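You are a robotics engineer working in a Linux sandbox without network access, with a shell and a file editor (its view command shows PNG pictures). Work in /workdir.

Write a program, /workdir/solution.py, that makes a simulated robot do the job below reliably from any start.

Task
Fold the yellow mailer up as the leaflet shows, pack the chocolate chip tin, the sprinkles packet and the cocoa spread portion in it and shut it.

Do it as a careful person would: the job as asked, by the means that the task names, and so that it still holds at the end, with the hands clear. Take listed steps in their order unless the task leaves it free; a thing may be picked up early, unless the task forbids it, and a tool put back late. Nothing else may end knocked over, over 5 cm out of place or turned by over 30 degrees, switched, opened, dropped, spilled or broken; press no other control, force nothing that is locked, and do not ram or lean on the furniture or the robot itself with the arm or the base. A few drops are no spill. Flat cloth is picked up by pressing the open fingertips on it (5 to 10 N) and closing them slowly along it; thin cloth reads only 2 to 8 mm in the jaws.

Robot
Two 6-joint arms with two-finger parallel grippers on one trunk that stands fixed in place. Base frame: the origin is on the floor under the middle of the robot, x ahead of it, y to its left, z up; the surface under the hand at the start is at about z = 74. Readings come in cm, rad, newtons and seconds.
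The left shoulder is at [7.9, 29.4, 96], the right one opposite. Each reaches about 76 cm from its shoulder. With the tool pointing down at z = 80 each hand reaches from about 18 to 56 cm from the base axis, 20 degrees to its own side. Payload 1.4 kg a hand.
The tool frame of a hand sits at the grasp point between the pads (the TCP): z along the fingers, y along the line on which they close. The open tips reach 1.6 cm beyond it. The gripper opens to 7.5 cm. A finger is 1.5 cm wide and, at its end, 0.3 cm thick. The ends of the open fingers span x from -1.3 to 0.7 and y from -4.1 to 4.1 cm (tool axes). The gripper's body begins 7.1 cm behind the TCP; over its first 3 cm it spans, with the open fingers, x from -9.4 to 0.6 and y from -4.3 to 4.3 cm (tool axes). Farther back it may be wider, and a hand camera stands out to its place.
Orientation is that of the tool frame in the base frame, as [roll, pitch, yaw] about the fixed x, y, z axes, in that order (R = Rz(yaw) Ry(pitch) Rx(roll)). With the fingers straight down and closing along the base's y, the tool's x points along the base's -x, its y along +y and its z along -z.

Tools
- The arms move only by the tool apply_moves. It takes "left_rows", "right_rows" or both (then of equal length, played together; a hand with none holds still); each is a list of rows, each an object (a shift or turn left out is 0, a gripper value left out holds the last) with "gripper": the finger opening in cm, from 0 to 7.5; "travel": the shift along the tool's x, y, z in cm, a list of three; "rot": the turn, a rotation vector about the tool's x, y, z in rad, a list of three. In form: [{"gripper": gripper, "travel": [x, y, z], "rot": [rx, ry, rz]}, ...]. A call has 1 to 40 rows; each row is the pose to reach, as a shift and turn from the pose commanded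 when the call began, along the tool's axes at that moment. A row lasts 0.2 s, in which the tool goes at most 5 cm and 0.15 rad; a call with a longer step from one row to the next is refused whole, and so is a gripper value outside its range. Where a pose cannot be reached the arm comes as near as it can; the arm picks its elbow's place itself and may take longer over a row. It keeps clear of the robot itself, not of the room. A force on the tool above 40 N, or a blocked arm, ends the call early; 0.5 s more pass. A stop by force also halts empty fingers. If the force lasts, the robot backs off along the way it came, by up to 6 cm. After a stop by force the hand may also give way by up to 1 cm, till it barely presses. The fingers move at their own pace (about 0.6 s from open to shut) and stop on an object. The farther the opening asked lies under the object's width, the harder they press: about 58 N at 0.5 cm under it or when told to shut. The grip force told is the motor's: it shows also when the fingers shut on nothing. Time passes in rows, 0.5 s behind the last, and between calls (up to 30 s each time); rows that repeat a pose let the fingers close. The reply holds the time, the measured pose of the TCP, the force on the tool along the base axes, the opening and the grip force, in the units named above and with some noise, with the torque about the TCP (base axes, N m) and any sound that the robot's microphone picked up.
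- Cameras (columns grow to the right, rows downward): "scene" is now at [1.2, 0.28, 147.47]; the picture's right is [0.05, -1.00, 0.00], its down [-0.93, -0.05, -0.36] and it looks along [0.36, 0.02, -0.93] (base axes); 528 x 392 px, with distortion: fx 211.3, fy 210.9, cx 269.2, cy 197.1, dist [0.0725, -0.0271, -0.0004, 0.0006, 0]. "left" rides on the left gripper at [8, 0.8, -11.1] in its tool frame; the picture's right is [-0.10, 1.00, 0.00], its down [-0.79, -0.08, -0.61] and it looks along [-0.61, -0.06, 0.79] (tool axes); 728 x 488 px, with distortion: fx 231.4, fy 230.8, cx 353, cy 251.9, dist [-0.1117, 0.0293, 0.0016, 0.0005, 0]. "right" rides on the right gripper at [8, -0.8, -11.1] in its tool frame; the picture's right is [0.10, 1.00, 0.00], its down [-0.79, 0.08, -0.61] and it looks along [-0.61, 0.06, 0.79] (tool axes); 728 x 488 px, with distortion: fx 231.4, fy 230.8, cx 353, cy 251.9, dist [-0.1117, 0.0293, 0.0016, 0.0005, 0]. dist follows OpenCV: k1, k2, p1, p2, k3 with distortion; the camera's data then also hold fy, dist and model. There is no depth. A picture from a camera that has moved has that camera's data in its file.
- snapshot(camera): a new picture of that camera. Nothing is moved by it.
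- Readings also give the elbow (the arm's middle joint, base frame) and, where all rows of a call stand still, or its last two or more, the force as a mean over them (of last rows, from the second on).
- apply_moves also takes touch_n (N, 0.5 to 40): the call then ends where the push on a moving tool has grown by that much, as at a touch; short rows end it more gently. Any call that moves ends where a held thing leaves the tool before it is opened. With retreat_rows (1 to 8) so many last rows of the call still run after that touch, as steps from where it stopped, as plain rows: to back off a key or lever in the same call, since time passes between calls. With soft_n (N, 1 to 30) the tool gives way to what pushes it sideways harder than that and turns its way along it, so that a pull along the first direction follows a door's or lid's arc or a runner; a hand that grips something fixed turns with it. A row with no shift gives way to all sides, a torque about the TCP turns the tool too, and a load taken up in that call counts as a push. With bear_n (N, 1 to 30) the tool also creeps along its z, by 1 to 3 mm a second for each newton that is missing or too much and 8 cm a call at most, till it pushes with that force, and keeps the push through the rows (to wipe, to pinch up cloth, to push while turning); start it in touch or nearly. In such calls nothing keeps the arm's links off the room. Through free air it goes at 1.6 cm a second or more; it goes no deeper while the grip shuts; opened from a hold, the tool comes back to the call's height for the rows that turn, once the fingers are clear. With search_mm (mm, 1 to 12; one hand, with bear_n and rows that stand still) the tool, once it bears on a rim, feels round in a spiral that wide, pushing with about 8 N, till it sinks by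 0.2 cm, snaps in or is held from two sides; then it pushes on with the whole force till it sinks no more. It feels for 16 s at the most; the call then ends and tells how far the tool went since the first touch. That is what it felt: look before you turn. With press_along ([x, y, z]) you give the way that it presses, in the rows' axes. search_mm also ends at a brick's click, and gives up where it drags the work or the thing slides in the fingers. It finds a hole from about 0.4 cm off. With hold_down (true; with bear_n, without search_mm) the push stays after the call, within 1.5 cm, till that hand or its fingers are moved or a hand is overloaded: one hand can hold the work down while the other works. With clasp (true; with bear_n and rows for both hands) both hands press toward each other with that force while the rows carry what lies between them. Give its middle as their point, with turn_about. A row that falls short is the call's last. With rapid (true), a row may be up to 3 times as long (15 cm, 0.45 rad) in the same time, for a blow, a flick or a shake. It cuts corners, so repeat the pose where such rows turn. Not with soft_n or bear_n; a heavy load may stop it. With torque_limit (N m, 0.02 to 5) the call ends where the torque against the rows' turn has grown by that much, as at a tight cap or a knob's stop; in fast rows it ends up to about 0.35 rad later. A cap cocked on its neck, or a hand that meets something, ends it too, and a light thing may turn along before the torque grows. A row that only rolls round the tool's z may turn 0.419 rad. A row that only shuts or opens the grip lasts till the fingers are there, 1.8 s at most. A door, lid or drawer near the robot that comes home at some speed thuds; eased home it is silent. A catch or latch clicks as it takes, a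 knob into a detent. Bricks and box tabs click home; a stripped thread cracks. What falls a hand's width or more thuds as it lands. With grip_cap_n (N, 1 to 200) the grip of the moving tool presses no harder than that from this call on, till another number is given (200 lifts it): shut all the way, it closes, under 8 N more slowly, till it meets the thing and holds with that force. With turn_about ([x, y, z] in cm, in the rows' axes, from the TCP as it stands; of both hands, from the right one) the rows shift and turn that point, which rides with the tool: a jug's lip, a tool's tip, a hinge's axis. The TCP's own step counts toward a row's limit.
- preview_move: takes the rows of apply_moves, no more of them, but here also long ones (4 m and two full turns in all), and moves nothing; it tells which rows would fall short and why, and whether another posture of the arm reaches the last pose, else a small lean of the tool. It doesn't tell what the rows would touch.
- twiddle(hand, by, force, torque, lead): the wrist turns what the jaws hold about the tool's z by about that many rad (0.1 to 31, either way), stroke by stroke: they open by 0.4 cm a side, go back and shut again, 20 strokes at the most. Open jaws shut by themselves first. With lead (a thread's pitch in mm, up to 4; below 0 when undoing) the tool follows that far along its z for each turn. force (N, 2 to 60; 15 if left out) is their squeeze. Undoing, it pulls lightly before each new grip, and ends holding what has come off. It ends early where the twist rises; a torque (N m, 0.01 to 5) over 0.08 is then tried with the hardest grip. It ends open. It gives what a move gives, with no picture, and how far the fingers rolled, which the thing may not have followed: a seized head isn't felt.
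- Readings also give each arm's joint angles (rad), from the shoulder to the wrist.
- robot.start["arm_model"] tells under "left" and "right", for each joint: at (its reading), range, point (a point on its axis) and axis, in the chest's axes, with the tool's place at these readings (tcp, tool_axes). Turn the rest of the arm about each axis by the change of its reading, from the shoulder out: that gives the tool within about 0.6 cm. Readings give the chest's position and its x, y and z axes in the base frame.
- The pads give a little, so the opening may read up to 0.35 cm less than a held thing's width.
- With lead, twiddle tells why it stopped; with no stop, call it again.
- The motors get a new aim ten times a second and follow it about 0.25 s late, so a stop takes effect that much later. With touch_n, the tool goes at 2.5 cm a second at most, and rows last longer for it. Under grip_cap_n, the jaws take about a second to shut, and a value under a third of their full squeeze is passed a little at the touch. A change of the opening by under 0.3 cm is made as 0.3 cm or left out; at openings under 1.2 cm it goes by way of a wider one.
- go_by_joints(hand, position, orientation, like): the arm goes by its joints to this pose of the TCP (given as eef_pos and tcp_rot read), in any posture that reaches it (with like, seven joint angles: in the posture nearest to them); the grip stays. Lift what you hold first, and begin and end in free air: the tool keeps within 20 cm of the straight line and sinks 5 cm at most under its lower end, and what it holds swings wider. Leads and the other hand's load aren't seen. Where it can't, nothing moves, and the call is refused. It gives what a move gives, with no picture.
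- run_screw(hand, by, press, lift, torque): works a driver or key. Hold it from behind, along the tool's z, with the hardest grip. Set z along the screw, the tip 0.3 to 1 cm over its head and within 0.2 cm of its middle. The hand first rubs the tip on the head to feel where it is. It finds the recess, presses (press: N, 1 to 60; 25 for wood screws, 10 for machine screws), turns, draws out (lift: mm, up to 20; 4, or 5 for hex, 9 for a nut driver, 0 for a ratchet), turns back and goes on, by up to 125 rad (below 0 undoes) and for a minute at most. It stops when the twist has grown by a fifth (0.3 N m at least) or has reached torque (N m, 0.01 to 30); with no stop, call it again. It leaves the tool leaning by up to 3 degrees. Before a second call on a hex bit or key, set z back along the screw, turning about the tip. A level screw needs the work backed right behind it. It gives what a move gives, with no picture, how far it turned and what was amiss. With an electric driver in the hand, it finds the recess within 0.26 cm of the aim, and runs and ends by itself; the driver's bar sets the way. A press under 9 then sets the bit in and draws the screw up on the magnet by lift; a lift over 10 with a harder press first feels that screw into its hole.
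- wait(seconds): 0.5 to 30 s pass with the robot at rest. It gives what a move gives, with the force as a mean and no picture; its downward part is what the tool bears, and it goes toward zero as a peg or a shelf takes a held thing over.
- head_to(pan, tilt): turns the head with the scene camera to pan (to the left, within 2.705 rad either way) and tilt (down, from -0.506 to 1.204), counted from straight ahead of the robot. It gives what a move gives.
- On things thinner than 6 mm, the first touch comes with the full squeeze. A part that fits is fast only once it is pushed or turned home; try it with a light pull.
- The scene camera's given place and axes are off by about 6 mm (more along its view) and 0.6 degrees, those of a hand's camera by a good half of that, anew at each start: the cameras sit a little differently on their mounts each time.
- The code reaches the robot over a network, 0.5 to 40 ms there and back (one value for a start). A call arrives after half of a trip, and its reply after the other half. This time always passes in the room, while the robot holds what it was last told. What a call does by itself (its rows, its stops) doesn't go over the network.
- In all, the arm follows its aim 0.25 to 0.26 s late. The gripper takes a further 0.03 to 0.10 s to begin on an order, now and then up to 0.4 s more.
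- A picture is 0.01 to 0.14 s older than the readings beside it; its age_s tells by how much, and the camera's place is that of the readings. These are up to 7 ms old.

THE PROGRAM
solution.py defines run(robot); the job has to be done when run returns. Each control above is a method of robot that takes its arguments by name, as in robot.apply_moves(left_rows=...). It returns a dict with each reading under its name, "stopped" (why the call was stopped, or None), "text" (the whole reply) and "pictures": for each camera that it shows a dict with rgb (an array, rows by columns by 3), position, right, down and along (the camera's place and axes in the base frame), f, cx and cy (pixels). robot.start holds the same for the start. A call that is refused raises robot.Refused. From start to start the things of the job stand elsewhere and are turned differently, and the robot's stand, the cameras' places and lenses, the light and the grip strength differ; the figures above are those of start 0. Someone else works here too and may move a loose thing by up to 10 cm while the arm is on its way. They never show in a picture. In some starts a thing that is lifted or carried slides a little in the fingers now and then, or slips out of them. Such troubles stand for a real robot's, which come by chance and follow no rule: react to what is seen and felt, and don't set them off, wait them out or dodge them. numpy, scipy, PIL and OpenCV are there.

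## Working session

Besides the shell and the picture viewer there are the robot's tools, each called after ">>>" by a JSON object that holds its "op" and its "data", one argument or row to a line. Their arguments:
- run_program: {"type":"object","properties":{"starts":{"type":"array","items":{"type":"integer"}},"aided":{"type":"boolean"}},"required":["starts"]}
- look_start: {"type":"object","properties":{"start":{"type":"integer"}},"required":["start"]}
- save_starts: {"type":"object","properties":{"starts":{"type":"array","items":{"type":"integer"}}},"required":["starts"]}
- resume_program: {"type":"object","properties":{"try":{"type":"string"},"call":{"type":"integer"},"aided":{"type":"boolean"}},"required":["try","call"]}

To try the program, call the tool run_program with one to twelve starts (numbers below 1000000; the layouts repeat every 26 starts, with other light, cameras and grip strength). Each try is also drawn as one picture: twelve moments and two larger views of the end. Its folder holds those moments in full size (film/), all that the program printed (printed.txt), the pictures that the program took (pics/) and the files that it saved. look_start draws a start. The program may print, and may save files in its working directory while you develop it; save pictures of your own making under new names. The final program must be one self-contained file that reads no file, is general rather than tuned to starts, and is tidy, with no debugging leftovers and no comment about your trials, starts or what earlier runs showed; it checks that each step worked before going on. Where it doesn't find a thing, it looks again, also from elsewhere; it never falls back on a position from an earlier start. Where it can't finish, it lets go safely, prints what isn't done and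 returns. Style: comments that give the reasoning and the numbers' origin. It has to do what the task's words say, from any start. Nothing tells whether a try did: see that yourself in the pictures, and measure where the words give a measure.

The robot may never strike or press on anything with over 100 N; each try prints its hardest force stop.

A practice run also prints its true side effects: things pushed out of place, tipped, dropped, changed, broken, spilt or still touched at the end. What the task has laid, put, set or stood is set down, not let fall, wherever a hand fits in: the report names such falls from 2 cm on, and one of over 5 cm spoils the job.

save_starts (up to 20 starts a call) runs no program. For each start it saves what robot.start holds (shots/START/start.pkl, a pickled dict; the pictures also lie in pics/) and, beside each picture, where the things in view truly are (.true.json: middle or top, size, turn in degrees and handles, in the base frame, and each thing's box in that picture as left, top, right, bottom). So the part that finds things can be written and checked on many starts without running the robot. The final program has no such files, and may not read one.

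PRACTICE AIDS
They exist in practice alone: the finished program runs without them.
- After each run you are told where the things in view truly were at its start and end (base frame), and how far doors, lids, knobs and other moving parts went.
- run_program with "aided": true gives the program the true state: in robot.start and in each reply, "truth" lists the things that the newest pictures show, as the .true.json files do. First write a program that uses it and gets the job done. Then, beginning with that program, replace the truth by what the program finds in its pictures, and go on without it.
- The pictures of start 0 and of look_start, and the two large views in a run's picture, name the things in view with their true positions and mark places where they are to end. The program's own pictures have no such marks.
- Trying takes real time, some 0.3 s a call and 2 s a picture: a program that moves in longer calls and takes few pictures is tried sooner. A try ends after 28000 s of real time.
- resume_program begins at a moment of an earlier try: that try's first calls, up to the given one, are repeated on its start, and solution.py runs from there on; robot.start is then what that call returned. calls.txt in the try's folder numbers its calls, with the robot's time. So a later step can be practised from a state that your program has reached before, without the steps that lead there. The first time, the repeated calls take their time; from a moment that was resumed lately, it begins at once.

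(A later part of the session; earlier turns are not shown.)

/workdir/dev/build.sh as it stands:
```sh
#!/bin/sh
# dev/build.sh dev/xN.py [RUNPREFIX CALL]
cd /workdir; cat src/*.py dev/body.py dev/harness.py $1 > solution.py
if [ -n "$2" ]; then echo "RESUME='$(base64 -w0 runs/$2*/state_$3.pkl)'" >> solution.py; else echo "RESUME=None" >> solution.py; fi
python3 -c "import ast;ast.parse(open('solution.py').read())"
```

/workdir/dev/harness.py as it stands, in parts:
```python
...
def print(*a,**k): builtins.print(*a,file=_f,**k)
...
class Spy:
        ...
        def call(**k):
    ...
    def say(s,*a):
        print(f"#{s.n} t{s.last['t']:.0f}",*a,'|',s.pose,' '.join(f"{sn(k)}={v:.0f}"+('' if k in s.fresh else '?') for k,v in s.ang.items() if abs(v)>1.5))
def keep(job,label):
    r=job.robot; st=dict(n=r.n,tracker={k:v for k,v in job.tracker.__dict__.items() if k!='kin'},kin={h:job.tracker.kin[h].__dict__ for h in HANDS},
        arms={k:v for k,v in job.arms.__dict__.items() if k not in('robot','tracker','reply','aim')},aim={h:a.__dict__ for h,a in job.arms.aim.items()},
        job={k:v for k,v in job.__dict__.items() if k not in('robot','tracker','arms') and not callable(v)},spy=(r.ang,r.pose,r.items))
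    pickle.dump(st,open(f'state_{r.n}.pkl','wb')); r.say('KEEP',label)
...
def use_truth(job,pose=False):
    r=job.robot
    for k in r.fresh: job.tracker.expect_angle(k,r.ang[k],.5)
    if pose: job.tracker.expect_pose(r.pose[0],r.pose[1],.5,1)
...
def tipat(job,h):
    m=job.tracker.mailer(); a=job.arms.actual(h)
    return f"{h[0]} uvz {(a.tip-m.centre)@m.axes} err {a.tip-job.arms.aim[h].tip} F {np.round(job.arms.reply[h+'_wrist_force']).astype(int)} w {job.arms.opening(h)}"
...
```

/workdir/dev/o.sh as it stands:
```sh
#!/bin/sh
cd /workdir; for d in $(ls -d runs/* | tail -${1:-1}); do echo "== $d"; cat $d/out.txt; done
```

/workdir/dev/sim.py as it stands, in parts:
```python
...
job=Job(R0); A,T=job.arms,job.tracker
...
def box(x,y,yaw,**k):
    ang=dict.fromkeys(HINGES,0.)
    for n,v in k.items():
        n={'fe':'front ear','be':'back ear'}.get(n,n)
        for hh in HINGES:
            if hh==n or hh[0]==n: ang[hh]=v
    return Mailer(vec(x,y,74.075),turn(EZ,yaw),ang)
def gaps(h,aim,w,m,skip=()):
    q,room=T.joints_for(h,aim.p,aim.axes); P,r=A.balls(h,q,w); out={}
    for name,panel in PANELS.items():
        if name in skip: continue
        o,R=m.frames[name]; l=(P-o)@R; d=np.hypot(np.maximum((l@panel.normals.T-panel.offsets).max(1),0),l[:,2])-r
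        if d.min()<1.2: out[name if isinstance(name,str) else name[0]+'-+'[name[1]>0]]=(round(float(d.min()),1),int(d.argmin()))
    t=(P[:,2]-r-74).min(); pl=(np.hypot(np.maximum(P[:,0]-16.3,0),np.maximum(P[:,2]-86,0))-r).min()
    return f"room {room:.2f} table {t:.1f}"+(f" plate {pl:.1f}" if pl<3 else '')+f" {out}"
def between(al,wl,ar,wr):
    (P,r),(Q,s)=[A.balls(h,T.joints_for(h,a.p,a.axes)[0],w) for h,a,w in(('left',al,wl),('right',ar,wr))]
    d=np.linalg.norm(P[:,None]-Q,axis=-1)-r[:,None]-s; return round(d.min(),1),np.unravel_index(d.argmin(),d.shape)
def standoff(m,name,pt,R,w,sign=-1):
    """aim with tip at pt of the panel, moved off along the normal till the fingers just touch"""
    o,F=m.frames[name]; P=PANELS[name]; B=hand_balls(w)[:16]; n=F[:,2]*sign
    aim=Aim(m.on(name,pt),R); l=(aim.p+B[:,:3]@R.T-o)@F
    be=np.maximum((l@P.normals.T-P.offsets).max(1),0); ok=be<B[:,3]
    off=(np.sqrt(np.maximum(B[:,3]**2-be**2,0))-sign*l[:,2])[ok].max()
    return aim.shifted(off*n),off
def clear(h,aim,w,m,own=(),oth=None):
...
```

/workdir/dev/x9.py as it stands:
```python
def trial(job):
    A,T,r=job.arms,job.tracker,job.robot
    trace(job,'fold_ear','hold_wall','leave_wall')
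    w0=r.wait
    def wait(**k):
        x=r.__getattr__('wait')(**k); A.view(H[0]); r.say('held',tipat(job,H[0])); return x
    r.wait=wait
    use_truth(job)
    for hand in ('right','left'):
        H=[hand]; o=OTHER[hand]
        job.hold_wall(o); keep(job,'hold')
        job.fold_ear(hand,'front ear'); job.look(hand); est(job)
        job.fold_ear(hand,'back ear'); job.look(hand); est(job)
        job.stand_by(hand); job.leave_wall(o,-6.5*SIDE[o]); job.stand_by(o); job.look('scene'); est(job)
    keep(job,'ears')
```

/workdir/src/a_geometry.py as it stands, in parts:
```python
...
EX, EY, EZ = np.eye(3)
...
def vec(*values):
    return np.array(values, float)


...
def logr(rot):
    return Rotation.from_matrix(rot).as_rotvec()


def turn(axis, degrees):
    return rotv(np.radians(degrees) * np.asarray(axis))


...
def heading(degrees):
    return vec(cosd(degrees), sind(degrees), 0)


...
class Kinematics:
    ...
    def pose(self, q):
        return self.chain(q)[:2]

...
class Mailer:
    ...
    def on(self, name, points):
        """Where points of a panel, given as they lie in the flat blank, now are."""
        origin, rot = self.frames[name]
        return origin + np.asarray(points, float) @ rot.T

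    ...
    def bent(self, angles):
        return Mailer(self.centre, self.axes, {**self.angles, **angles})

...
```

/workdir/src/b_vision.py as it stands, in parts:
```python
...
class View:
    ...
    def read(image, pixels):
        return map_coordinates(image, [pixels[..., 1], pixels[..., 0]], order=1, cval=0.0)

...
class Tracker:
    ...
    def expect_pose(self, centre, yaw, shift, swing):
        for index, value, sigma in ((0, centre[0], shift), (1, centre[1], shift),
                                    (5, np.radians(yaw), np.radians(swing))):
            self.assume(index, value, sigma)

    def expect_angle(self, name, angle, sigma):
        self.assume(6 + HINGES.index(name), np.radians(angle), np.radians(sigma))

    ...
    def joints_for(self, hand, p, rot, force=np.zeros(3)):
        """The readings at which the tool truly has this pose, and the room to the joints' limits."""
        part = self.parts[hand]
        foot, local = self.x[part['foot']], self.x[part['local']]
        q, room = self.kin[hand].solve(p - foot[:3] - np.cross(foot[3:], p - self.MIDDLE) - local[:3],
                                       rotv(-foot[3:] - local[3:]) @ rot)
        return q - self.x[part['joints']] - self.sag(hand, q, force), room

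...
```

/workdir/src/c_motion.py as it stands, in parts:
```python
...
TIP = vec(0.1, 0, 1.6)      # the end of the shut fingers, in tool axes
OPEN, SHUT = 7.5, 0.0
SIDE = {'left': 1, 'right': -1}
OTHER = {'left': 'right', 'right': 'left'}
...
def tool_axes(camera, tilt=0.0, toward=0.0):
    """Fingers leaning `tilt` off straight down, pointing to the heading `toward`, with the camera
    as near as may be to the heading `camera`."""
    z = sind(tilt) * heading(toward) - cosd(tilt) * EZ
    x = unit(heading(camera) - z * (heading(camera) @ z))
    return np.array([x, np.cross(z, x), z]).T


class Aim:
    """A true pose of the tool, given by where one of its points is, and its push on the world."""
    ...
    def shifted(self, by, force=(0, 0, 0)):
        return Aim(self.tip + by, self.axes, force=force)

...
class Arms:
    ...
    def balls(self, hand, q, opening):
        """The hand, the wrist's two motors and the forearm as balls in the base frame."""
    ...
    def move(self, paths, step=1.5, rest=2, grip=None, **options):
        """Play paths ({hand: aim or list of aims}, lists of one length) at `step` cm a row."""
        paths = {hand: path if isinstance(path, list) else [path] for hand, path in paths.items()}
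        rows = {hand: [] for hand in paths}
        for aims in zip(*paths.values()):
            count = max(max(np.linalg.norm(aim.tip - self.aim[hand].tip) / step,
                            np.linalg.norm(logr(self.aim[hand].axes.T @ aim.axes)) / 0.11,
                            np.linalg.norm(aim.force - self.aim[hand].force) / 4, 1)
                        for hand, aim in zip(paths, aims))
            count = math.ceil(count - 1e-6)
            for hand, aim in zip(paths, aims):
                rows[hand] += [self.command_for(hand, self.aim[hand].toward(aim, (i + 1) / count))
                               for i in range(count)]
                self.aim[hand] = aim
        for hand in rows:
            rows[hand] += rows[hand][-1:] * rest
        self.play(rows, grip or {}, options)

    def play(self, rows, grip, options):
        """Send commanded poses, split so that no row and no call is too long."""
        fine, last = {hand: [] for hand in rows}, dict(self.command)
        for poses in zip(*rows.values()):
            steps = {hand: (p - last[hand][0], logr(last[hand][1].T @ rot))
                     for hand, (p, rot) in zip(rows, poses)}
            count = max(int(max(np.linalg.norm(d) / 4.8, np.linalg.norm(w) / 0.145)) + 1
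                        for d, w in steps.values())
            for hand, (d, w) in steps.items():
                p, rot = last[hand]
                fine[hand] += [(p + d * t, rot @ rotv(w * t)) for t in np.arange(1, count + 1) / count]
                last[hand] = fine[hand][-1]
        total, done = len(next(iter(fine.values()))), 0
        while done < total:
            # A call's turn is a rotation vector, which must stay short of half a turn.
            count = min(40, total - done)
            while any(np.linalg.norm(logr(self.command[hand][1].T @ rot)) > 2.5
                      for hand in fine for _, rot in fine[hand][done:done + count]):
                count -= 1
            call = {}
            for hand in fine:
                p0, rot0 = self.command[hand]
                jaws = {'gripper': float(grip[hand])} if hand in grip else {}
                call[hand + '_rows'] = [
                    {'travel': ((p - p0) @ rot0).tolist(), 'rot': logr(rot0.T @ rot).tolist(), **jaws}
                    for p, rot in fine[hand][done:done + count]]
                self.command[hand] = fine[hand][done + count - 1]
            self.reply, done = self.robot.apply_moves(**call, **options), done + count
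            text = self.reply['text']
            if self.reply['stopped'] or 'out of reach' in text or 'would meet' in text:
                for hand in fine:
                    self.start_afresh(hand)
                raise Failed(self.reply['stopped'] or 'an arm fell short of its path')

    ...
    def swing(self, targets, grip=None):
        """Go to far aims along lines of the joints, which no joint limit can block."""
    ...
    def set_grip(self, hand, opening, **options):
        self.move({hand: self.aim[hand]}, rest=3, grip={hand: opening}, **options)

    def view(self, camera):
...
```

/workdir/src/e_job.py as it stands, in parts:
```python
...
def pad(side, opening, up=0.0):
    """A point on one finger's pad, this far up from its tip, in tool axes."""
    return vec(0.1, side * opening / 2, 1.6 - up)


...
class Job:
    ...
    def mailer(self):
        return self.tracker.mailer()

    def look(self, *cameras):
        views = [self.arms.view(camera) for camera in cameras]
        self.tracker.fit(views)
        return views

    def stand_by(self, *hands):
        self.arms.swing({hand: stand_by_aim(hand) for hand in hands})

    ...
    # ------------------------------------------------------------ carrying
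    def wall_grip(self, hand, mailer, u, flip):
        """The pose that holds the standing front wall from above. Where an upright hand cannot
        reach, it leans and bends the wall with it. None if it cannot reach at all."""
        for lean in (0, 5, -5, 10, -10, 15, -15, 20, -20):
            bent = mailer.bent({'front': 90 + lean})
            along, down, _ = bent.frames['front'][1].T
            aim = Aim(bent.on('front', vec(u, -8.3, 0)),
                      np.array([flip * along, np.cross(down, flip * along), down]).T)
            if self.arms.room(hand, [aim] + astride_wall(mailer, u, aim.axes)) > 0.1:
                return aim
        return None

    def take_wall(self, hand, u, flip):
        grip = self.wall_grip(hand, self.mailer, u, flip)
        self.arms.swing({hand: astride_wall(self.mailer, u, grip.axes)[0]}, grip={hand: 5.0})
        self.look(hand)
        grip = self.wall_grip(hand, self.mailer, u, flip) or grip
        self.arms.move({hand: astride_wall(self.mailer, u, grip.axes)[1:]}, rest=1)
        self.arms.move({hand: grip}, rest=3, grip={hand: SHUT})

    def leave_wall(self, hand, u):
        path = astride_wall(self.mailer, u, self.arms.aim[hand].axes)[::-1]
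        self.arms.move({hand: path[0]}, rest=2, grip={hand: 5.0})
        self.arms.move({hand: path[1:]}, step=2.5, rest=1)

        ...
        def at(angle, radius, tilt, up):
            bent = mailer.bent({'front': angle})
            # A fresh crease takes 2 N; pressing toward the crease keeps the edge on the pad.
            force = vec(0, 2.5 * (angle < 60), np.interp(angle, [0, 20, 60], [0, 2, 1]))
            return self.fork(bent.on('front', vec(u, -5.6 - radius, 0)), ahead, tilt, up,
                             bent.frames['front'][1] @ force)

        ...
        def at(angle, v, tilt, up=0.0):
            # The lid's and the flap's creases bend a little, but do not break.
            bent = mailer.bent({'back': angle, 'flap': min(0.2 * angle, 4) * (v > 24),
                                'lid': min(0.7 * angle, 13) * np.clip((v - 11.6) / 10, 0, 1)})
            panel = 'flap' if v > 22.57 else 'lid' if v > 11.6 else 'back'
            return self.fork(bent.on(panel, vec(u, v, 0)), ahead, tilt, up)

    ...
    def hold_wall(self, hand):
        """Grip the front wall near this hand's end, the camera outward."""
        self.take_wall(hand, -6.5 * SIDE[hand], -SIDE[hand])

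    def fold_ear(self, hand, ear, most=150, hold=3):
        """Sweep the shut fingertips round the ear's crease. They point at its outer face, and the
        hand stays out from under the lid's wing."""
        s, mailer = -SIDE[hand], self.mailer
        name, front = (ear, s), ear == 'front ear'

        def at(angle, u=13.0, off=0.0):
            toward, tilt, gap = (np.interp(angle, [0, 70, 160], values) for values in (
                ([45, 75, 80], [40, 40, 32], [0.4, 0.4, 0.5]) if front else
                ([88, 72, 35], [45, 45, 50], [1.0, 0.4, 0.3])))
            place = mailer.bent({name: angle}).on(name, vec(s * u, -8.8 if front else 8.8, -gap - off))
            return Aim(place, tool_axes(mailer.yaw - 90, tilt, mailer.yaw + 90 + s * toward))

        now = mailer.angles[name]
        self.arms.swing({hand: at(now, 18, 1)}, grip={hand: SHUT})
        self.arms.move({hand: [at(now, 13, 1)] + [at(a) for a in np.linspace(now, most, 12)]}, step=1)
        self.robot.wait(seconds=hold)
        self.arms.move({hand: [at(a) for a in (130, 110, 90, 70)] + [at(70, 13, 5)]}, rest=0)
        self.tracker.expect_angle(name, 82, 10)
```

View /workdir/v/a.png

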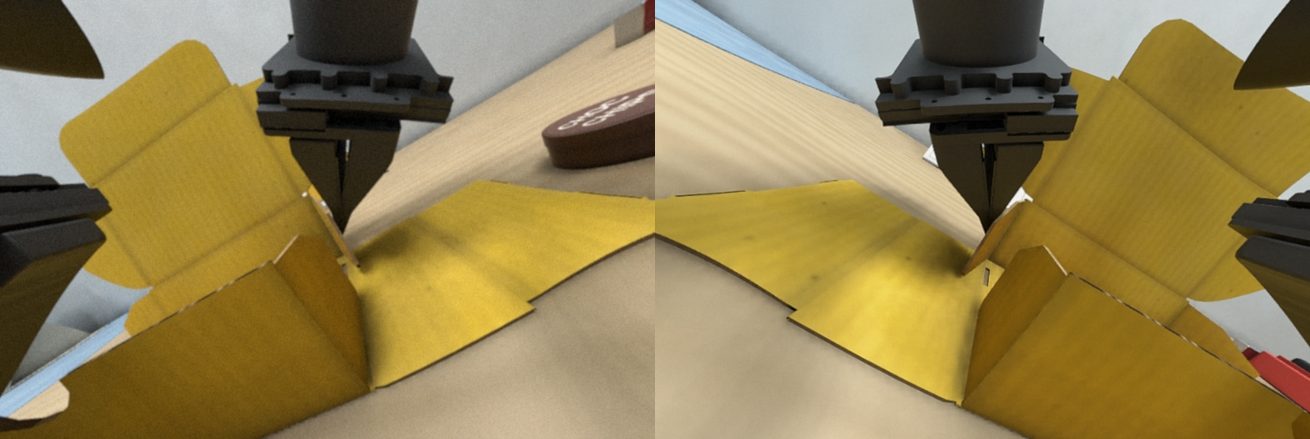

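```bash
cd /workdir && cat > dev/t14.py <<'E'
exec(open('dev/sim.py').read())
import itertools
m0=box(44,0,-90,front=90,back=76,fe=86)
g=job.wall_grip('left',m0,-6.5,-1)
oth=A.balls('left',T.joints_for('left',g.p,g.axes)[0],0)
name=('back ear',1)
O=[o for o in itertools.product(range(80,300,15),(30,40,50,58),range(15,101,10))]
RS=[tool_axes(*o) for o in O]
angs=(0,25,50,70,90,110,130,150); S=[]
for a in angs:
    row=[]
    for R in RS:
        w=9
        for back in ((74,91) if a<100 else (70,84)):
            m=m0.bent({name:a,'back':back}); aim,off=standoff(m,name,vec(13,8.8,0),R,0)
            room,b=clear('right',aim,0,m,[name],oth)
            w=min(w,b[0],room*8,(1.6-off)*3)
        row.append(w)
    S.append(np.array(row)); print(a,[(O[i],round(row[i],1)) for i in np.argsort(row)[::-1][:4]])
RS=np.array(RS); D=np.degrees(np.arccos(np.clip((np.einsum('aij,bij->ab',RS,RS)-1)/2,-1,1)))
for lim in (12,22):
    V=S[0]; C=np.zeros(len(O)); back=[]
    for s in S[1:]:
        sc=np.where(D<=lim,np.minimum(V[:,None],s[None])-0.002*(C[:,None]+D),-9); b=sc.argmax(0); back.append(b); V=np.where(sc.max(0)>-9,np.minimum(V[b],s),-9); C=C[b]+D[b,np.arange(len(O))]
    i=(V-0.002*C).argmax(); path=[i]
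    for b in back[::-1]: path.append(b[path[-1]])
    print(lim,[(O[i],round(s[i],1)) for i,s in zip(path[::-1],S)])
E
python3 dev/t14.py 2>&1 | sed 's/np.float64//g'
```

```text
0 [((170, 50, 95), 2.7), ((155, 50, 95), (2.7)), ((200, 58, 95), (2.7)), ((215, 58, 95), (2.7))]
25 [((95, 40, 95), (2.9)), ((110, 40, 85), 2.9), ((110, 40, 95), 2.9), ((170, 58, 75), 2.8)]
50 [((110, 40, 45), 2.9), ((95, 40, 55), 2.9), ((95, 40, 45), 2.9), ((95, 40, 65), 2.9)]
70 [((155, 58, 65), 2.6), ((170, 58, 65), 2.6), ((170, 58, 55), 2.6), ((155, 58, 55), 2.6)]
90 [((170, 58, 65), 1.9), ((155, 58, 65), 1.9), ((140, 58, 75), 1.9), ((140, 58, 65), 1.8)]
110 [((110, 50, 75), 1.8), ((140, 58, 65), 1.8), ((125, 58, 75), 1.8), ((125, 58, 65), 1.7)]
130 [((290, 40, 75), 1.7), ((260, 50, 65), 1.6), ((275, 50, 75), 1.6), ((95, 40, 65), 1.5)]
150 [((260, 58, 65), 1.6), ((200, 58, 35), 1.6), ((170, 50, 25), 1.6), ((290, 50, 75), 1.5)]
12 [((155, 58, 75), (2.1)), ((140, 58, 65), (2.8)), ((125, 58, 65), (2.1)), ((125, 58, 65), (2.1)), ((125, 58, 65), (1.8)), ((125, 58, 65), (1.7)), ((110, 58, 65), (1.4)), ((110, 58, 55), (1.2))]
22 [((125, 40, 85), (1.9)), ((110, 50, 75), (1.7)), ((110, 50, 75), (1.7)), ((110, 50, 75), (1.6)), ((110, 50, 75), (1.6)), ((110, 50, 65), (1.5)), ((110, 50, 65), (1.4)), ((95, 50, 55), (1.4))]
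```

```bash
cd /workdir && python3 - <<'E'
s=open('src/e_job.py').read()
a=s.index("        def at(angle, u=13.0, off=0.0):"); b=s.index("        now = mailer.angles[name]")
s=s[:a]+'''        def at(angle, u=13.0, off=0.0):
            camera, tilt, toward, gap = (np.interp(angle, [0, 60, 150], values) for values in (
                ([180] * 3, [40, 40, 32], [45, 75, 80], [0.4, 0.4, 0.5]) if front else
                ([125, 112, 108], [45, 50, 50], [85, 75, 60], [1.0, 0.5, 0.3])))
            place = mailer.bent({name: angle}).on(name, vec(s * u, -8.8 if front else 8.8, -gap - off))
            ahead = mailer.yaw + 90
            return Aim(place, tool_axes(ahead + s * camera, tilt, ahead + s * toward))

'''+s[b:]
open('src/e_job.py','w').write(s)
E
sh dev/build.sh dev/x9.py 031 106
```

```text
(no output)
```

>>> {"op": "resume_program", "data": {
  "try": "runs/031_start4",
  "call": 106,
  "aided": true
}}

```text
start 4: the program ran to its end; ended at 347 s after 42 calls; force stops 0; side effects: none; picture: runs/034_start4/film.png
truly, at the start (base frame, cm): yellow mailer middle [42.9, 2.3, 74.1], turned -93.0 degrees; chocolate chip tin middle [49.0, -20.5, 75.1], turned -142.0 degrees; yellow mailer inside top [43.3, 2.3, 74.2], turned -93.0 degrees; sprinkles packet middle [42.1, -30.5, 75.0], turned 30.0 degrees; cocoa spread portion middle [40.4, 35.2, 74.9], turned -142.0 degrees; yellow mailer right front ear middle [33.8, -9.0, 74.1], turned to -0.0 degrees (shut 90.0, open 0.0); yellow mailer right wall top middle [42.0, -13.5, 74.1], turned to 0.0 degrees (shut 90.0, open 0.0); yellow mailer right outer wall middle [42.2, -10.2, 74.1], turned to -0.0 degrees (shut 90.0, open 0.0); yellow mailer right inner wall middle [41.8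, -16.6, 74.1], turned to 0.0 degrees (shut 90.0, open 0.0); yellow mailer left front ear middle [35.1, 14.6, 74.1], turned to -0.0 degrees (shut 90.0, open 0.0); yellow mailer front wall middle [34.3, 2.8, 74.1], turned to 0.0 degrees (shut 90.0, open 0.0); yellow mailer left outer wall middle [43.6, 14.9, 74.1], turned to -0.0 degrees (shut 90.0, open 0.0); yellow mailer left wall top middle [43.8, 18.2, 74.1], turned to 0.0 degrees (shut 90.0, open 0.0); yellow mailer left inner wall middle [44.0, 21.3, 74.1], turned to 0.0 degrees (shut 90.0, open 0.0); yellow mailer right back ear middle [50.7, -9.9, 74.1], turned to 0.0 degrees (shut 90.0, open 0.0); yellow mailer back wall middle [51.5, 1.9, 74.1], turned to -0.0 degrees (shut 90.0, open 0.0)
truly, at the end (base frame, cm): yellow mailer middle [42.1, 0.1, 74.1], turned -90.0 degrees; chocolate chip tin middle [44.9, -25.1, 75.1], turned -92.0 degrees; yellow mailer inside top [42.5, 0.1, 74.2], turned -90.0 degrees; sprinkles packet middle [34.2, -29.9, 75.0], turned 27.0 degrees; cocoa spread portion middle [40.4, 35.2, 74.9], turned -142.0 degrees; yellow mailer left inner wall middle [42.1, 19.1, 74.2], turned to 0.2 degrees (shut 90.0, open 0.0); yellow mailer right inner wall middle [42.2, -18.9, 74.1], turned to 0.2 degrees (shut 90.0, open 0.0); yellow mailer left wall top middle [42.1, 15.9, 74.1], turned to 0.1 degrees (shut 90.0, open 0.0); yellow mailer right wall top middle [42.2, -15.7, 74.1], turned to -0.2 degrees (shut 90.0, open 0.0); yellow mailer left front ear middle [38.5, 9.8, 77.3], turned to 82.3 degrees (shut 90.0, open 0.0); yellow mailer right front ear middle [38.6, -9.5, 77.3], turned to 84.4 degrees (shut 90.0, open 0.0); yellow mailer left outer wall middle [42.1, 12.7, 74.1], turned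 to 0.3 degrees (shut 90.0, open 0.0); yellow mailer right outer wall middle [42.2, -12.5, 74.1], turned to 0.0 degrees (shut 90.0, open 0.0); yellow mailer right lid wing middle [52.8, -10.9, 84.6], turned to 0.4 degrees (shut 90.0, open 0.0); yellow mailer left lid wing middle [52.7, 11.1, 84.6], turned to 1.2 degrees (shut 90.0, open 0.0); yellow mailer left back ear middle [46.8, 10.0, 77.7], turned to 77.2 degrees (shut 90.0, open 0.0)
truly, parts that move: yellow mailer right front ear turns from 90 (shut) to 0 (open) degrees: -0 at the start, -0.1 to 147.5 on the way, 84.4 at the end; yellow mailer right wall top turns from 90 (shut) to 0 (open) degrees: 0 at the start, -0.2 to 0 on the way, -0.2 at the end; yellow mailer right outer wall turns from 90 (shut) to 0 (open) degrees: -0 at the start, -0 to 0.4 on the way, 0 at the end; yellow mailer right inner wall turns from 90 (shut) to 0 (open) degrees: 0 at the start, 0 to 0.2 on the way, 0.2 at the end; yellow mailer left front ear turns from 90 (shut) to 0 (open) degrees: -0 at the start, -0.1 to 144 on the way, 82.3 at the end; yellow mailer front wall turns from 90 (shut) to 0 (open) degrees: 0 at the start, 0 to 90.9 on the way, 81.6 at the end; yellow mailer left outer wall turns from 90 (shut) to 0 (open) degrees: -0 at the start, -0 to 0.4 on the way, 0.3 at the end; yellow mailer left wall top turns from 90 (shut) to 0 (open) degrees: 0 at the start, 0 to 0.1 on the way, 0.1 at the end
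```

```bash
cd /workdir && sh dev/o.sh | grep -v "est \["
```

```text
== runs/034_start4
   moved 110 ['hold_wall', 'take_wall', 'move'] ([42.7, 0.1, 74.2], -90.0, 0)
#110 t262 KEEP hold | ([42.7, 0.1, 74.2], -90.0, 0) front=90 back=71
#114 t274 held r uvz [ 6.57 -3.64  3.29] err [ 0.16 -0.13 -0.19] F [ 0 -1  0] w 0.0 | ([42.8, 0.3, 74.2], -90.0, 0) fe+=148 front=90 back=71
#120 t288 held r uvz [6.54 4.09 3.49] err [-0.23 -0.2  -0.11] F [-2 -1  1] w 0.0 | ([42.6, 0.4, 74.2], -90.0, 0) fe+=84 front=91 be+=136 back=62
   moved 131 ['hold_wall', 'take_wall', 'move'] ([42.2, 0.4, 74.2], -90.0, 1)
#131 t308 KEEP hold | ([42.2, 0.4, 74.2], -90.0, 1) fe+=84 front=90 be+=77 back=64
#135 t320 held l uvz [-6.58 -3.71  3.36] err [ 0.09  0.14 -0.11] F [-1  0  0] w 0.0 | ([42.4, 0.2, 74.2], -90.0, 1) fe+=84 fe-=144 front=90 be+=77 back=64
#141 t334 held l uvz [-6.49  3.59  3.28] err [-0.74  0.16 -0.32] F [-2  1  1] w 0.0 | ([42.1, 0.1, 74.2], -90.0, 1) fe+=84 fe-=82 front=91 be+=77 back=65 be-=135
#148 t347 KEEP ears | ([42.1, 0.1, 74.1], -90.0, 0) fe+=84 fe-=82 front=82? be+=77? back=64? be-=77
#148 t347 end | ([42.1, 0.1, 74.1], -90.0, 0) fe+=84 fe-=82 front=82? be+=77? back=64? be-=77
```

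```bash
cd /workdir && python3 - <<'E'
s=open('src/c_motion.py').read()
s=s.replace('''        """Play paths ({hand: aim or list of aims}, lists of one length) at `step` cm a row."""
        paths = {hand: path if isinstance(path, list) else [path] for hand, path in paths.items()}
        rows = {hand: [] for hand in paths}
        for aims in zip(*paths.values()):
''','''        """Play paths ({hand: aim or list of aims}, lists of one length) at `step` cm a row.
        `grip` gives a hand's opening: one for the whole path, or one for each aim."""
        paths = {hand: path if isinstance(path, list) else [path] for hand, path in paths.items()}
        rows, counts = {hand: [] for hand in paths}, []
        for aims in zip(*paths.values()):
''')
s=s.replace('''            count = math.ceil(count - 1e-6)
            for hand, aim in zip(paths, aims):
''','''            count = math.ceil(count - 1e-6)
            counts.append(count)
            for hand, aim in zip(paths, aims):
''')
s=s.replace('''        self.play(rows, grip or {}, options)

    def play(self, rows, grip, options):
        """Send commanded poses, split so that no row and no call is too long."""
        fine, last = {hand: [] for hand in rows}, dict(self.command)
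        for poses in zip(*rows.values()):
''','''        jaws = {hand: np.interp(np.arange(len(rows[hand])) + 1, np.cumsum(counts),
                                np.broadcast_to(opening, len(counts)))
                for hand, opening in (grip or {}).items()}
        self.play(rows, jaws, options)

    def play(self, rows, jaws, options):
        """Send commanded poses, split so that no row and no call is too long."""
        fine, source, last = {hand: [] for hand in rows}, [], dict(self.command)
        for index, poses in enumerate(zip(*rows.values())):
''')
s=s.replace('''                        for d, w in steps.values())
            for hand, (d, w) in steps.items():
''','''                        for d, w in steps.values())
            source += [index] * count
            for hand, (d, w) in steps.items():
''')
s=s.replace('''                jaws = {'gripper': float(grip[hand])} if hand in grip else {}
                call[hand + '_rows'] = [
                    {'travel': ((p - p0) @ rot0).tolist(), 'rot': logr(rot0.T @ rot).tolist(), **jaws}
                    for p, rot in fine[hand][done:done + count]]
''','''                call[hand + '_rows'] = [
                    {'travel': ((p - p0) @ rot0).tolist(), 'rot': logr(rot0.T @ rot).tolist(),
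                     **({'gripper': float(jaws[hand][index])} if hand in jaws else {})}
                    for (p, rot), index in zip(fine[hand][done:done + count], source[done:])]
''')
open('src/c_motion.py','w').write(s)
E
cat > dev/x10.py <<'E'
def side(job,hand,V=-2.8,see=True):
    A,T,r=job.arms,job.tracker,job.robot; o=OTHER[hand]; s=-SIDE[hand]; m=job.mailer; ahead=m.yaw+90
    def lean(t): return tool_axes(ahead+180,t,ahead+90*s)
    def bent(a,phi): return m.bent({('outer',s):a,('rim',s):phi/2,('inner',s):phi/2})
    def up(R,w): return pad(np.sign(R[:,1]@heading(ahead+90*s)),w)
    def show(*a):
        if see: A.view(hand)
        r.say(*a,tipat(job,hand))
    hold=A.aim[o]
    A.swing({hand:Aim(m.at(s*24,V,3),lean(50))},grip={hand:SHUT})
    A.move({o:hold.shifted(4*EZ+.5*heading(ahead))},step=1)
    A.move({hand:[Aim(m.at(s*u,V,z),lean(50)) for u,z in((23,.7),(20.3,.7),(20.3,2))]},step=1); show('under')
    A.move({o:hold,hand:Aim(m.at(s*20,V,2.2),lean(50))},step=1); show('down')
    path=[];ws=[]
    for a in(20,30,40,50,60,70,80,90):
        w=np.interp(a,[50,90],[0,6.2]); gap=np.interp(a,[0,40,60],[1.5,.5,.3])
        path.append(Aim(bent(a,0).on(('inner',s),vec(s*20.2,V,-gap)),lean(50),up(lean(50),w))); ws.append(w)
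    A.move({hand:path},grip={hand:ws},step=1); show('up')
    path=[Aim(bent(90,p).on(('inner',s),vec(s*20.2,V,-.15)),lean(50),up(lean(50),6.2)) for p in(15,30,45,60,75)]
    A.move({hand:path},step=1); show('75')
    def wedge(p):
        b=bent(90,p); P=b.on(('inner',s),vec(s*20.2,V,-.08)); Q=b.on(('outer',s),vec(s*11.5,V,-.08)); d=P-Q; w=np.linalg.norm(d)
        return Aim((P+Q)/2,lean(np.degrees(np.arcsin(d[2]/w)) if p<170 else 0)),w
    for ps in((90,105,120),(135,150,165)):
        path,ws=zip(*map(wedge,ps)); A.move({hand:list(path)},grip={hand:ws},step=.7); show(ps)
    A.move({hand:wedge(180)[0]},grip={hand:0},rest=5); show('pinch')
    A.set_grip(hand,2.5); show('open')
    A.move({hand:A.aim[hand].shifted(7*EZ)}); show('off')
def trial(job):
    A,T,r=job.arms,job.tracker,job.robot
    use_truth(job,True); T.expect_angle('back',64,2); T.expect_angle('lid',0,2); job.look('scene')
    job.hold_wall('right'); T.expect_pose(r.pose[0],r.pose[1],.1,1); keep(job,'hold')
    side(job,'left')
    job.stand_by('left'); job.leave_wall('right',6.5); job.stand_by('right'); job.look('scene'); keep(job,'side')
E
sh dev/build.sh dev/x10.py 034 148
```

```text
(no output)
```

>>> {"op": "resume_program", "data": {
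  "try": "runs/034_start4",
  "call": 148,
  "aided": true
}}

```text
start 4: the program ran to its end; ended at 378 s after 20 calls; force stops 0; side effects: tb box front is still touched; tb box left side is still touched; tb box left inner is still touched; picture: runs/035_start4/film.png
truly, at the start (base frame, cm): yellow mailer middle [42.9, 2.3, 74.1], turned -93.0 degrees; chocolate chip tin middle [49.0, -20.5, 75.1], turned -142.0 degrees; yellow mailer inside top [43.3, 2.3, 74.2], turned -93.0 degrees; sprinkles packet middle [42.1, -30.5, 75.0], turned 30.0 degrees; cocoa spread portion middle [40.4, 35.2, 74.9], turned -142.0 degrees; yellow mailer right front ear middle [33.8, -9.0, 74.1], turned to -0.0 degrees (shut 90.0, open 0.0); yellow mailer right wall top middle [42.0, -13.5, 74.1], turned to 0.0 degrees (shut 90.0, open 0.0); yellow mailer right outer wall middle [42.2, -10.2, 74.1], turned to -0.0 degrees (shut 90.0, open 0.0); yellow mailer right inner wall middle [41.8, -16.6, 74.1], turned to 0.0 degrees (shut 90.0, open 0.0); yellow mailer left front ear middle [35.1, 14.6, 74.1], turned to -0.0 degrees (shut 90.0, open 0.0); yellow mailer front wall middle [34.3, 2.8, 74.1], turned to 0.0 degrees (shut 90.0, open 0.0); yellow mailer left outer wall middle [43.6, 14.9, 74.1], turned to -0.0 degrees (shut 90.0, open 0.0); yellow mailer left wall top middle [43.8, 18.2, 74.1], turned to 0.0 degrees (shut 90.0, open 0.0); yellow mailer left inner wall middle [44.0, 21.3, 74.1], turned to 0.0 degrees (shut 90.0, open 0.0); yellow mailer right back ear middle [50.7, -9.9, 74.1], turned to 0.0 degrees (shut 90.0, open 0.0); yellow mailer back wall middle [51.5, 1.9, 74.1], turned to -0.0 degrees (shut 90.0, open 0.0)
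truly, at the end (base frame, cm): yellow mailer middle [42.4, -0.4, 74.2], turned -91.0 degrees; chocolate chip tin middle [44.9, -25.1, 75.1], turned -92.0 degrees; yellow mailer inside top [42.8, -0.4, 74.3], turned -91.0 degrees; sprinkles packet middle [34.2, -29.9, 75.0], turned 27.0 degrees; cocoa spread portion middle [40.4, 35.2, 74.9], turned -142.0 degrees; yellow mailer left wall top middle [42.5, 9.1, 80.3], turned to 10.0 degrees (shut 90.0, open 0.0); yellow mailer right front ear middle [39.2, -9.9, 77.2], turned to 84.4 degrees (shut 90.0, open 0.0); yellow mailer left front ear middle [39.4, 9.0, 76.9], turned to 90.0 degrees (shut 90.0, open 0.0); yellow mailer left inner wall middle [42.5, 6.6, 79.0], turned to 111.9 degrees (shut 90.0, open 0.0); yellow mailer left outer wall middle [42.5, 9.2, 77.1], turned to 90.4 degrees (shut 90.0, open 0.0); yellow mailer front wall middle [36.8, -0.3, 77.2], turned to 89.9 degrees (shut 90.0, open 0.0); yellow mailer left back ear middle [47.0, 8.9, 77.7], turned to 90.0 degrees (shut 90.0, open 0.0); yellow mailer right outer wall middle [42.3, -13.0, 74.4], turned to 0.6 degrees (shut 90.0, open 0.0); yellow mailer right back ear middle [46.9, -10.3, 78.0], turned to 77.3 degrees (shut 90.0, open 0.0); yellow mailer right wall top middle [42.3, -16.3, 74.5], turned to -0.2 degrees (shut 90.0, open 0.0); yellow mailer back wall middle [49.3, -0.5, 77.0], turned to 65.2 degrees (shut 90.0, open 0.0)
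truly, parts that move: yellow mailer right front ear turns from 90 (shut) to 0 (open) degrees: -0 at the start, -0.1 to 147.5 on the way, 84.4 at the end; yellow mailer right wall top turns from 90 (shut) to 0 (open) degrees: 0 at the start, -0.2 to 0 on the way, -0.2 at the end; yellow mailer right outer wall turns from 90 (shut) to 0 (open) degrees: -0 at the start, -0 to 0.6 on the way, 0.6 at the end; yellow mailer right inner wall turns from 90 (shut) to 0 (open) degrees: 0 at the start, 0 to 0.2 on the way, 0.2 at the end; yellow mailer left front ear turns from 90 (shut) to 0 (open) degrees: -0 at the start, -0.1 to 144 on the way, 90 at the end; yellow mailer front wall turns from 90 (shut) to 0 (open) degrees: 0 at the start, 0 to 90.9 on the way, 89.9 at the end; yellow mailer left outer wall turns from 90 (shut) to 0 (open) degrees: -0 at the start, -0 to 90.4 on the way, 90.4 at the end; yellow mailer left wall top turns from 90 (shut) to 0 (open) degrees: 0 at the start, 0 to 50.7 on the way, 10 at the end
```

```bash
cd /workdir && sh dev/o.sh
```

```text
== runs/035_start4
#153 t354 KEEP hold | ([41.9, 0.2, 74.2], -90.0, 1) fe+=84 fe-=82 front=90 be+=77 back=65 be-=77
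#157 t362 under l uvz [-20.31  -3.17   1.81] err [-0.37  0.01 -0.19] F [ 2  2 -1] w 0.0 | ([42.0, 0.2, 76.2], -89.0, 22) fe+=84 fe-=82 front=68 o-=4 t-=2 be+=77 back=65? be-=77
#159 t364 down l uvz [-20.03  -2.73   2.19] err [ 0.07  0.03 -0.01] F [ 2  1 -2] w 0.0 | ([42.3, 0.0, 74.4], -90.0, 2) fe+=84 fe-=82 front=88 o-=11 t-=6 i-=5 be+=77 back=65 be-=77?
#161 t368 up l uvz [-11.88  -2.89   8.4 ] err [-0.09  0.02  0.15] F [1 1 0] w 6.2 | ([42.3, 0.0, 74.4], -90.0, 2) fe+=84 fe-=89 front=88 o-=81 t-=8 i-=7 be+=77 back=65 be-=85
#163 t371 75 l uvz [-7.36 -2.97  5.4 ] err [-0.18  0.04  0.17] F [1 3 3] w 6.2 | ([42.3, -0.1, 74.3], -90.0, 2) fe+=84 fe-=90 front=88 o-=90 t-=51 i-=16 be+=77 back=65 be-=97
#165 t374 (90, 105, 120) l uvz [-6.98 -2.84  4.01] err [-0.03 -0.61  0.92] F [0 0 1] w 4.75 | ([42.3, -0.2, 74.3], -90.0, 1) fe+=84 fe-=90 front=89 o-=90 t-=29 i-=80 be+=77 back=65 be-=92
#167 t376 (135, 150, 165) l uvz [-7.89 -2.87  4.97] err [-0.07 -0.92  2.95] F [-3  4 15] w 1.94 | ([42.4, -0.4, 74.2], -91.0, 1) fe+=84 fe-=90 front=90 o-=90 t-=14 i-=106 be+=77 back=65 be-=90
   ! 168 None ['left hand out of reach, approached as far as the arm can: row 1 (row 1: the arm would meet the other arm; short by 0.2 cm and 0.052 rad)']
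  File "solution.py", line 1251, in trial
    side(job,'left')
  File "solution.py", line 1244, in side
    A.move({hand:wedge(180)[0]},grip={hand:0},rest=5); show('pinch')
  File "solution.py", line 717, in move
    self.play(rows, jaws, options)
  File "solution.py", line 752, in play
    raise Failed(self.reply['stopped'] or 'an arm fell short of its path')
<run_path>.Failed: an arm fell short of its path

#168 t378 end | ([42.4, -0.4, 74.2], -91.0, 1) fe+=84 fe-=90 front=90 o-=90 t-=10 i-=112 be+=77 back=65 be-=90
```

```bash
cd /workdir; cat > dev/t15.py <<'E'
exec(open('dev/sim.py').read())
m=box(43,0,-90,front=90,back=80,fe=88,be=88)
for hu,lean in ((6.5,0),(7.5,0),(5,20),(4.5,30),(6,15)):
    g=job.wall_grip('right',m,hu,1); g=Aim(g.tip,g.axes@turn(EY,lean)) 
    if g.axes[1,2]<0: g=Aim(g.tip,g.axes@turn(EY,-2*lean))
    out=[]
    for t,u,z,w in((50,-7.5,4,6.2),(30,-8.3,2.3,4.3),(0,-9.3,2,2.5),(0,-9.3,2,.6)):
        a=Aim(m.at(u,-2.8,z),tool_axes(180,t,-90)); d,(i,j)=between(a,w,g,0); out.append((float(d),int(i),int(j)))
    print(hu,lean,out,gaps('right',g,0,m,['front']))
print(gaps('left',a,2.5,m))
# wing straddle
for X in (43,45):
  for cam,tilt,to in((90,60,70),(90,75,70),(100,45,80),(100,60,60),(110,50,70)):
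    R=tool_axes(cam,tilt,to); o=[]
    for back in (62,80,100):
        mm=box(X,0,-90,front=90,back=back,fe=88,be=80)
        a=Aim(mm.on(('wing',1),vec(11.5,18,0)),R,pad(np.sign(R[0,1]),7.5)); o.append(gaps('right',a,7.5,mm))
    print(X,cam,tilt,to,o)
E
python3 dev/t15.py
```

```text
6.5 0 [(3.9, 5, 22), (4.6, 11, 22), (1.8, 16, 22), (1.8, 16, 22)] room 0.73 table 2.7 {}
7.5 0 [(4.8, 5, 22), (5.6, 11, 22), (2.7, 16, 22), (2.7, 16, 22)] room 0.75 table 2.7 {}
5 20 [(6.8, 5, 22), (7.4, 11, 22), (4.3, 16, 22), (4.3, 16, 22)] room 1.06 table 2.7 {}
4.5 30 [(7.8, 1, 15), (9.0, 11, 22), (5.9, 16, 22), (5.9, 16, 22)] room 1.09 table 2.6 {}
6 15 [(6.6, 5, 22), (7.3, 11, 22), (4.2, 16, 22), (4.2, 16, 22)] room 0.98 table 2.7 {}
room 0.70 table 2.0 {'lid': (0.6, 22), 'front ear-': (0.4, 4), 'wing-': (0.6, 24)}
43 90 60 70 ["room 0.45 table 4.0 {'wing+': (-0.6, 2)}", "room 0.45 table 5.2 {'wing+': (-0.8, 4)}", "room 0.44 table 5.2 {'wing+': (-0.9, 4)}"]
43 90 75 70 ["room 0.40 table 0.5 {'wing+': (-0.7, 2)}", "room 0.40 table 1.8 {'wing+': (-0.8, 4)}", "room 0.40 table 1.8 {'wing+': (-0.8, 4)}"]
43 100 45 80 ["room 0.66 table 7.8 {'wing+': (-0.7, 4)}", "room 0.65 table 9.1 {'wing+': (-1.1, 4)}", "room 0.64 table 9.1 {'wing+': (-0.5, 4)}"]
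43 100 60 60 ["room 0.63 table 4.0 {'wing+': (-0.4, 2)}", "room 0.62 table 5.3 {'wing+': (-0.5, 2)}", "room 0.62 table 5.3 {'wing+': (-0.9, 4)}"]
43 110 50 70 ["room 0.75 table 5.9 {'wing+': (-0.5, 2)}", "room 0.75 table 7.2 {'wing+': (-0.9, 4)}", "room 0.75 table 7.2 {'wing+': (-0.8, 4)}"]
45 90 60 70 ["room 0.45 table 4.0 {'wing+': (-0.6, 2)}", "room 0.45 table 5.2 {'wing+': (-0.8, 4)}", "room 0.45 table 5.2 {'wing+': (-0.9, 4)}"]
45 90 75 70 ["room 0.40 table 0.5 {'wing+': (-0.7, 2)}", "room 0.40 table 1.8 {'wing+': (-0.8, 4)}", "room 0.40 table 1.8 {'wing+': (-0.8, 4)}"]
45 100 45 80 ["room 0.66 table 7.8 {'wing+': (-0.7, 4)}", "room 0.66 table 9.1 {'wing+': (-1.1, 4)}", "room 0.65 table 9.1 {'wing+': (-0.5, 4)}"]
45 100 60 60 ["room 0.63 table 4.0 {'wing+': (-0.4, 2)}", "room 0.62 table 5.3 {'wing+': (-0.5, 2)}", "room 0.62 table 5.3 {'wing+': (-0.9, 4)}"]
45 110 50 70 ["room 0.74 table 5.9 {'wing+': (-0.5, 2)}", "room 0.75 table 7.2 {'wing+': (-0.9, 4)}", "room 0.75 table 7.2 {'wing+': (-0.8, 4)}"]
```

```bash
cd /workdir && python3 - <<'E'
s=open('src/e_job.py').read()
s=s.replace('''    def wall_grip(self, hand, mailer, u, flip):''','''    def wall_grip(self, hand, mailer, u, flip, slant=0):''')
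s=s.replace('''                      np.array([flip * along, np.cross(down, flip * along), down]).T)
''','''                      np.array([flip * along, np.cross(down, flip * along), down]).T @ turn(EY, -slant))
''')
s=s.replace('''    def take_wall(self, hand, u, flip):
        grip = self.wall_grip(hand, self.mailer, u, flip)
''','''    def take_wall(self, hand, u, flip, slant=0):
        grip = self.wall_grip(hand, self.mailer, u, flip, slant)
''')
s=s.replace("grip = self.wall_grip(hand, self.mailer, u, flip) or grip","grip = self.wall_grip(hand, self.mailer, u, flip, slant) or grip")
s=s.replace("self.take_wall(hand, -6.5 * SIDE[hand], -SIDE[hand])","self.take_wall(hand, -5 * SIDE[hand], -SIDE[hand], 20)")
s+='''
    def straighten_back(self, hand):
        """A crease stays anywhere within about 10 degrees of its rest. If the back wall leans away,
        its ears stand too high for the rim, so the far finger draws the lid forward by a wing."""
        s, mailer = -SIDE[hand], self.mailer
        ahead = mailer.yaw + 90
        axes = tool_axes(ahead + 100 * s, 55, ahead + 70 * s)
        far = pad(np.sign(axes[:, 1] @ heading(ahead)), OPEN)

        def at(angle, u, point=TIP):
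            return Aim(mailer.bent({'back': angle}).on(('wing', s), vec(s * u, 18.5, 0)), axes, point)

        now = mailer.angles['back']
        self.arms.swing({hand: at(now, 17.5)}, grip={hand: OPEN})
        self.arms.move({hand: [at(now, 12), at(now, 11.5, far), at(102, 11.5, far)]}, rest=10)
        self.arms.move({hand: [at(82, 12), at(82, 17.5)]}, rest=0)
        self.tracker.expect_angle('back', 81, 5)
'''
open('src/e_job.py','w').write(s)
s=open('dev/x10.py').read()
s=s.replace("def lean(t): return tool_axes(ahead+180,t,ahead+90*s)","def lean(t): return tool_axes(ahead+180,t,ahead+90*s)@turn(EY,-12)")
s=s.replace("V=-2.8","V=-2.4")
s=s.replace("    side(job,'left')\n","    job.straighten_back('left'); job.look('left'); keep(job,'straight')\n    side(job,'left')\n").replace("'right',6.5","'right',5")
open('dev/x10.py','w').write(s)
E
cat > dev/t15.py <<'E'
exec(open('dev/sim.py').read())
m=box(43,0,-90,front=90,back=80,fe=88,be=88)
print(job.wall_grip('right',m,5,1,20).axes[:,2],job.wall_grip('left',m,-5,-1,20).axes[:,2],(tool_axes(180,0,90)@turn(EY,-12))[:,2])
E
python3 dev/t15.py; sh dev/build.sh dev/x10.py 034 148
```

```text
[ 0.    0.34 -0.94] [ 0.   -0.34 -0.94] [ 0.21 -0.   -0.98]
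```

>>> {"op": "resume_program", "data": {
  "try": "runs/034_start4",
  "call": 148,
  "aided": true
}}

```text
start 4: the program ran to its end; ended at 394 s after 28 calls; force stops 0; side effects: tb box front is still touched; tb box left inner is still touched; picture: runs/036_start4/film.png
truly, at the start (base frame, cm): yellow mailer middle [42.9, 2.3, 74.1], turned -93.0 degrees; chocolate chip tin middle [49.0, -20.5, 75.1], turned -142.0 degrees; yellow mailer inside top [43.3, 2.3, 74.2], turned -93.0 degrees; sprinkles packet middle [42.1, -30.5, 75.0], turned 30.0 degrees; cocoa spread portion middle [40.4, 35.2, 74.9], turned -142.0 degrees; yellow mailer right front ear middle [33.8, -9.0, 74.1], turned to -0.0 degrees (shut 90.0, open 0.0); yellow mailer right wall top middle [42.0, -13.5, 74.1], turned to 0.0 degrees (shut 90.0, open 0.0); yellow mailer right outer wall middle [42.2, -10.2, 74.1], turned to -0.0 degrees (shut 90.0, open 0.0); yellow mailer right inner wall middle [41.8, -16.6, 74.1], turned to 0.0 degrees (shut 90.0, open 0.0); yellow mailer left front ear middle [35.1, 14.6, 74.1], turned to -0.0 degrees (shut 90.0, open 0.0); yellow mailer front wall middle [34.3, 2.8, 74.1], turned to 0.0 degrees (shut 90.0, open 0.0); yellow mailer left outer wall middle [43.6, 14.9, 74.1], turned to -0.0 degrees (shut 90.0, open 0.0); yellow mailer left wall top middle [43.8, 18.2, 74.1], turned to 0.0 degrees (shut 90.0, open 0.0); yellow mailer left inner wall middle [44.0, 21.3, 74.1], turned to 0.0 degrees (shut 90.0, open 0.0); yellow mailer right back ear middle [50.7, -9.9, 74.1], turned to 0.0 degrees (shut 90.0, open 0.0); yellow mailer back wall middle [51.5, 1.9, 74.1], turned to -0.0 degrees (shut 90.0, open 0.0)
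truly, at the end (base frame, cm): yellow mailer middle [41.9, 0.4, 74.3], turned -90.0 degrees; chocolate chip tin middle [44.9, -25.1, 75.1], turned -92.0 degrees; yellow mailer inside top [42.3, 0.4, 74.4], turned -90.0 degrees; sprinkles packet middle [34.2, -29.9, 75.0], turned 27.0 degrees; cocoa spread portion middle [40.4, 35.2, 74.9], turned -142.0 degrees; yellow mailer left inner wall middle [41.9, 10.3, 81.3], turned to 74.3 degrees (shut 90.0, open 0.0); yellow mailer right front ear middle [38.8, -9.2, 76.9], turned to 84.3 degrees (shut 90.0, open 0.0); yellow mailer front wall middle [36.4, 0.3, 77.3], turned to 90.9 degrees (shut 90.0, open 0.0); yellow mailer left wall top middle [41.9, 13.0, 79.9], turned to 22.3 degrees (shut 90.0, open 0.0); yellow mailer left front ear middle [38.8, 9.7, 77.2], turned to 88.5 degrees (shut 90.0, open 0.0); yellow mailer left outer wall middle [41.9, 11.5, 77.0], turned to 59.5 degrees (shut 90.0, open 0.0); yellow mailer left back ear middle [46.1, 10.2, 77.9], turned to 77.6 degrees (shut 90.0, open 0.0); yellow mailer right outer wall middle [41.9, -12.2, 74.1], turned to 0.9 degrees (shut 90.0, open 0.0); yellow mailer right back ear middle [46.1, -9.6, 77.6], turned to 77.2 degrees (shut 90.0, open 0.0); yellow mailer left lid wing middle [50.7, 11.2, 85.6], turned to 11.7 degrees (shut 90.0, open 0.0); yellow mailer right wall top middle [41.9, -15.4, 74.1], turned to 0.5 degrees (shut 90.0, open 0.0)
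truly, parts that move: yellow mailer right front ear turns from 90 (shut) to 0 (open) degrees: -0 at the start, -0 to 84.4 on the way, 84.3 at the end; yellow mailer right wall top turns from 90 (shut) to 0 (open) degrees: 0 at the start, -0.2 to 0.5 on the way, 0.5 at the end; yellow mailer right outer wall turns from 90 (shut) to 0 (open) degrees: -0 at the start, -0.5 to 0.9 on the way, 0.9 at the end; yellow mailer right inner wall turns from 90 (shut) to 0 (open) degrees: 0 at the start, 0 to 0.4 on the way, 0.4 at the end; yellow mailer left front ear turns from 90 (shut) to 0 (open) degrees: -0 at the start, -0 to 97.5 on the way, 88.5 at the end; yellow mailer front wall turns from 90 (shut) to 0 (open) degrees: 0 at the start, 0 to 91.9 on the way, 90.9 at the end; yellow mailer left outer wall turns from 90 (shut) to 0 (open) degrees: -0 at the start, -0.8 to 90.6 on the way, 59.5 at the end; yellow mailer left wall top turns from 90 (shut) to 0 (open) degrees: 0 at the start, 0 to 50.5 on the way, 22.3 at the end
```

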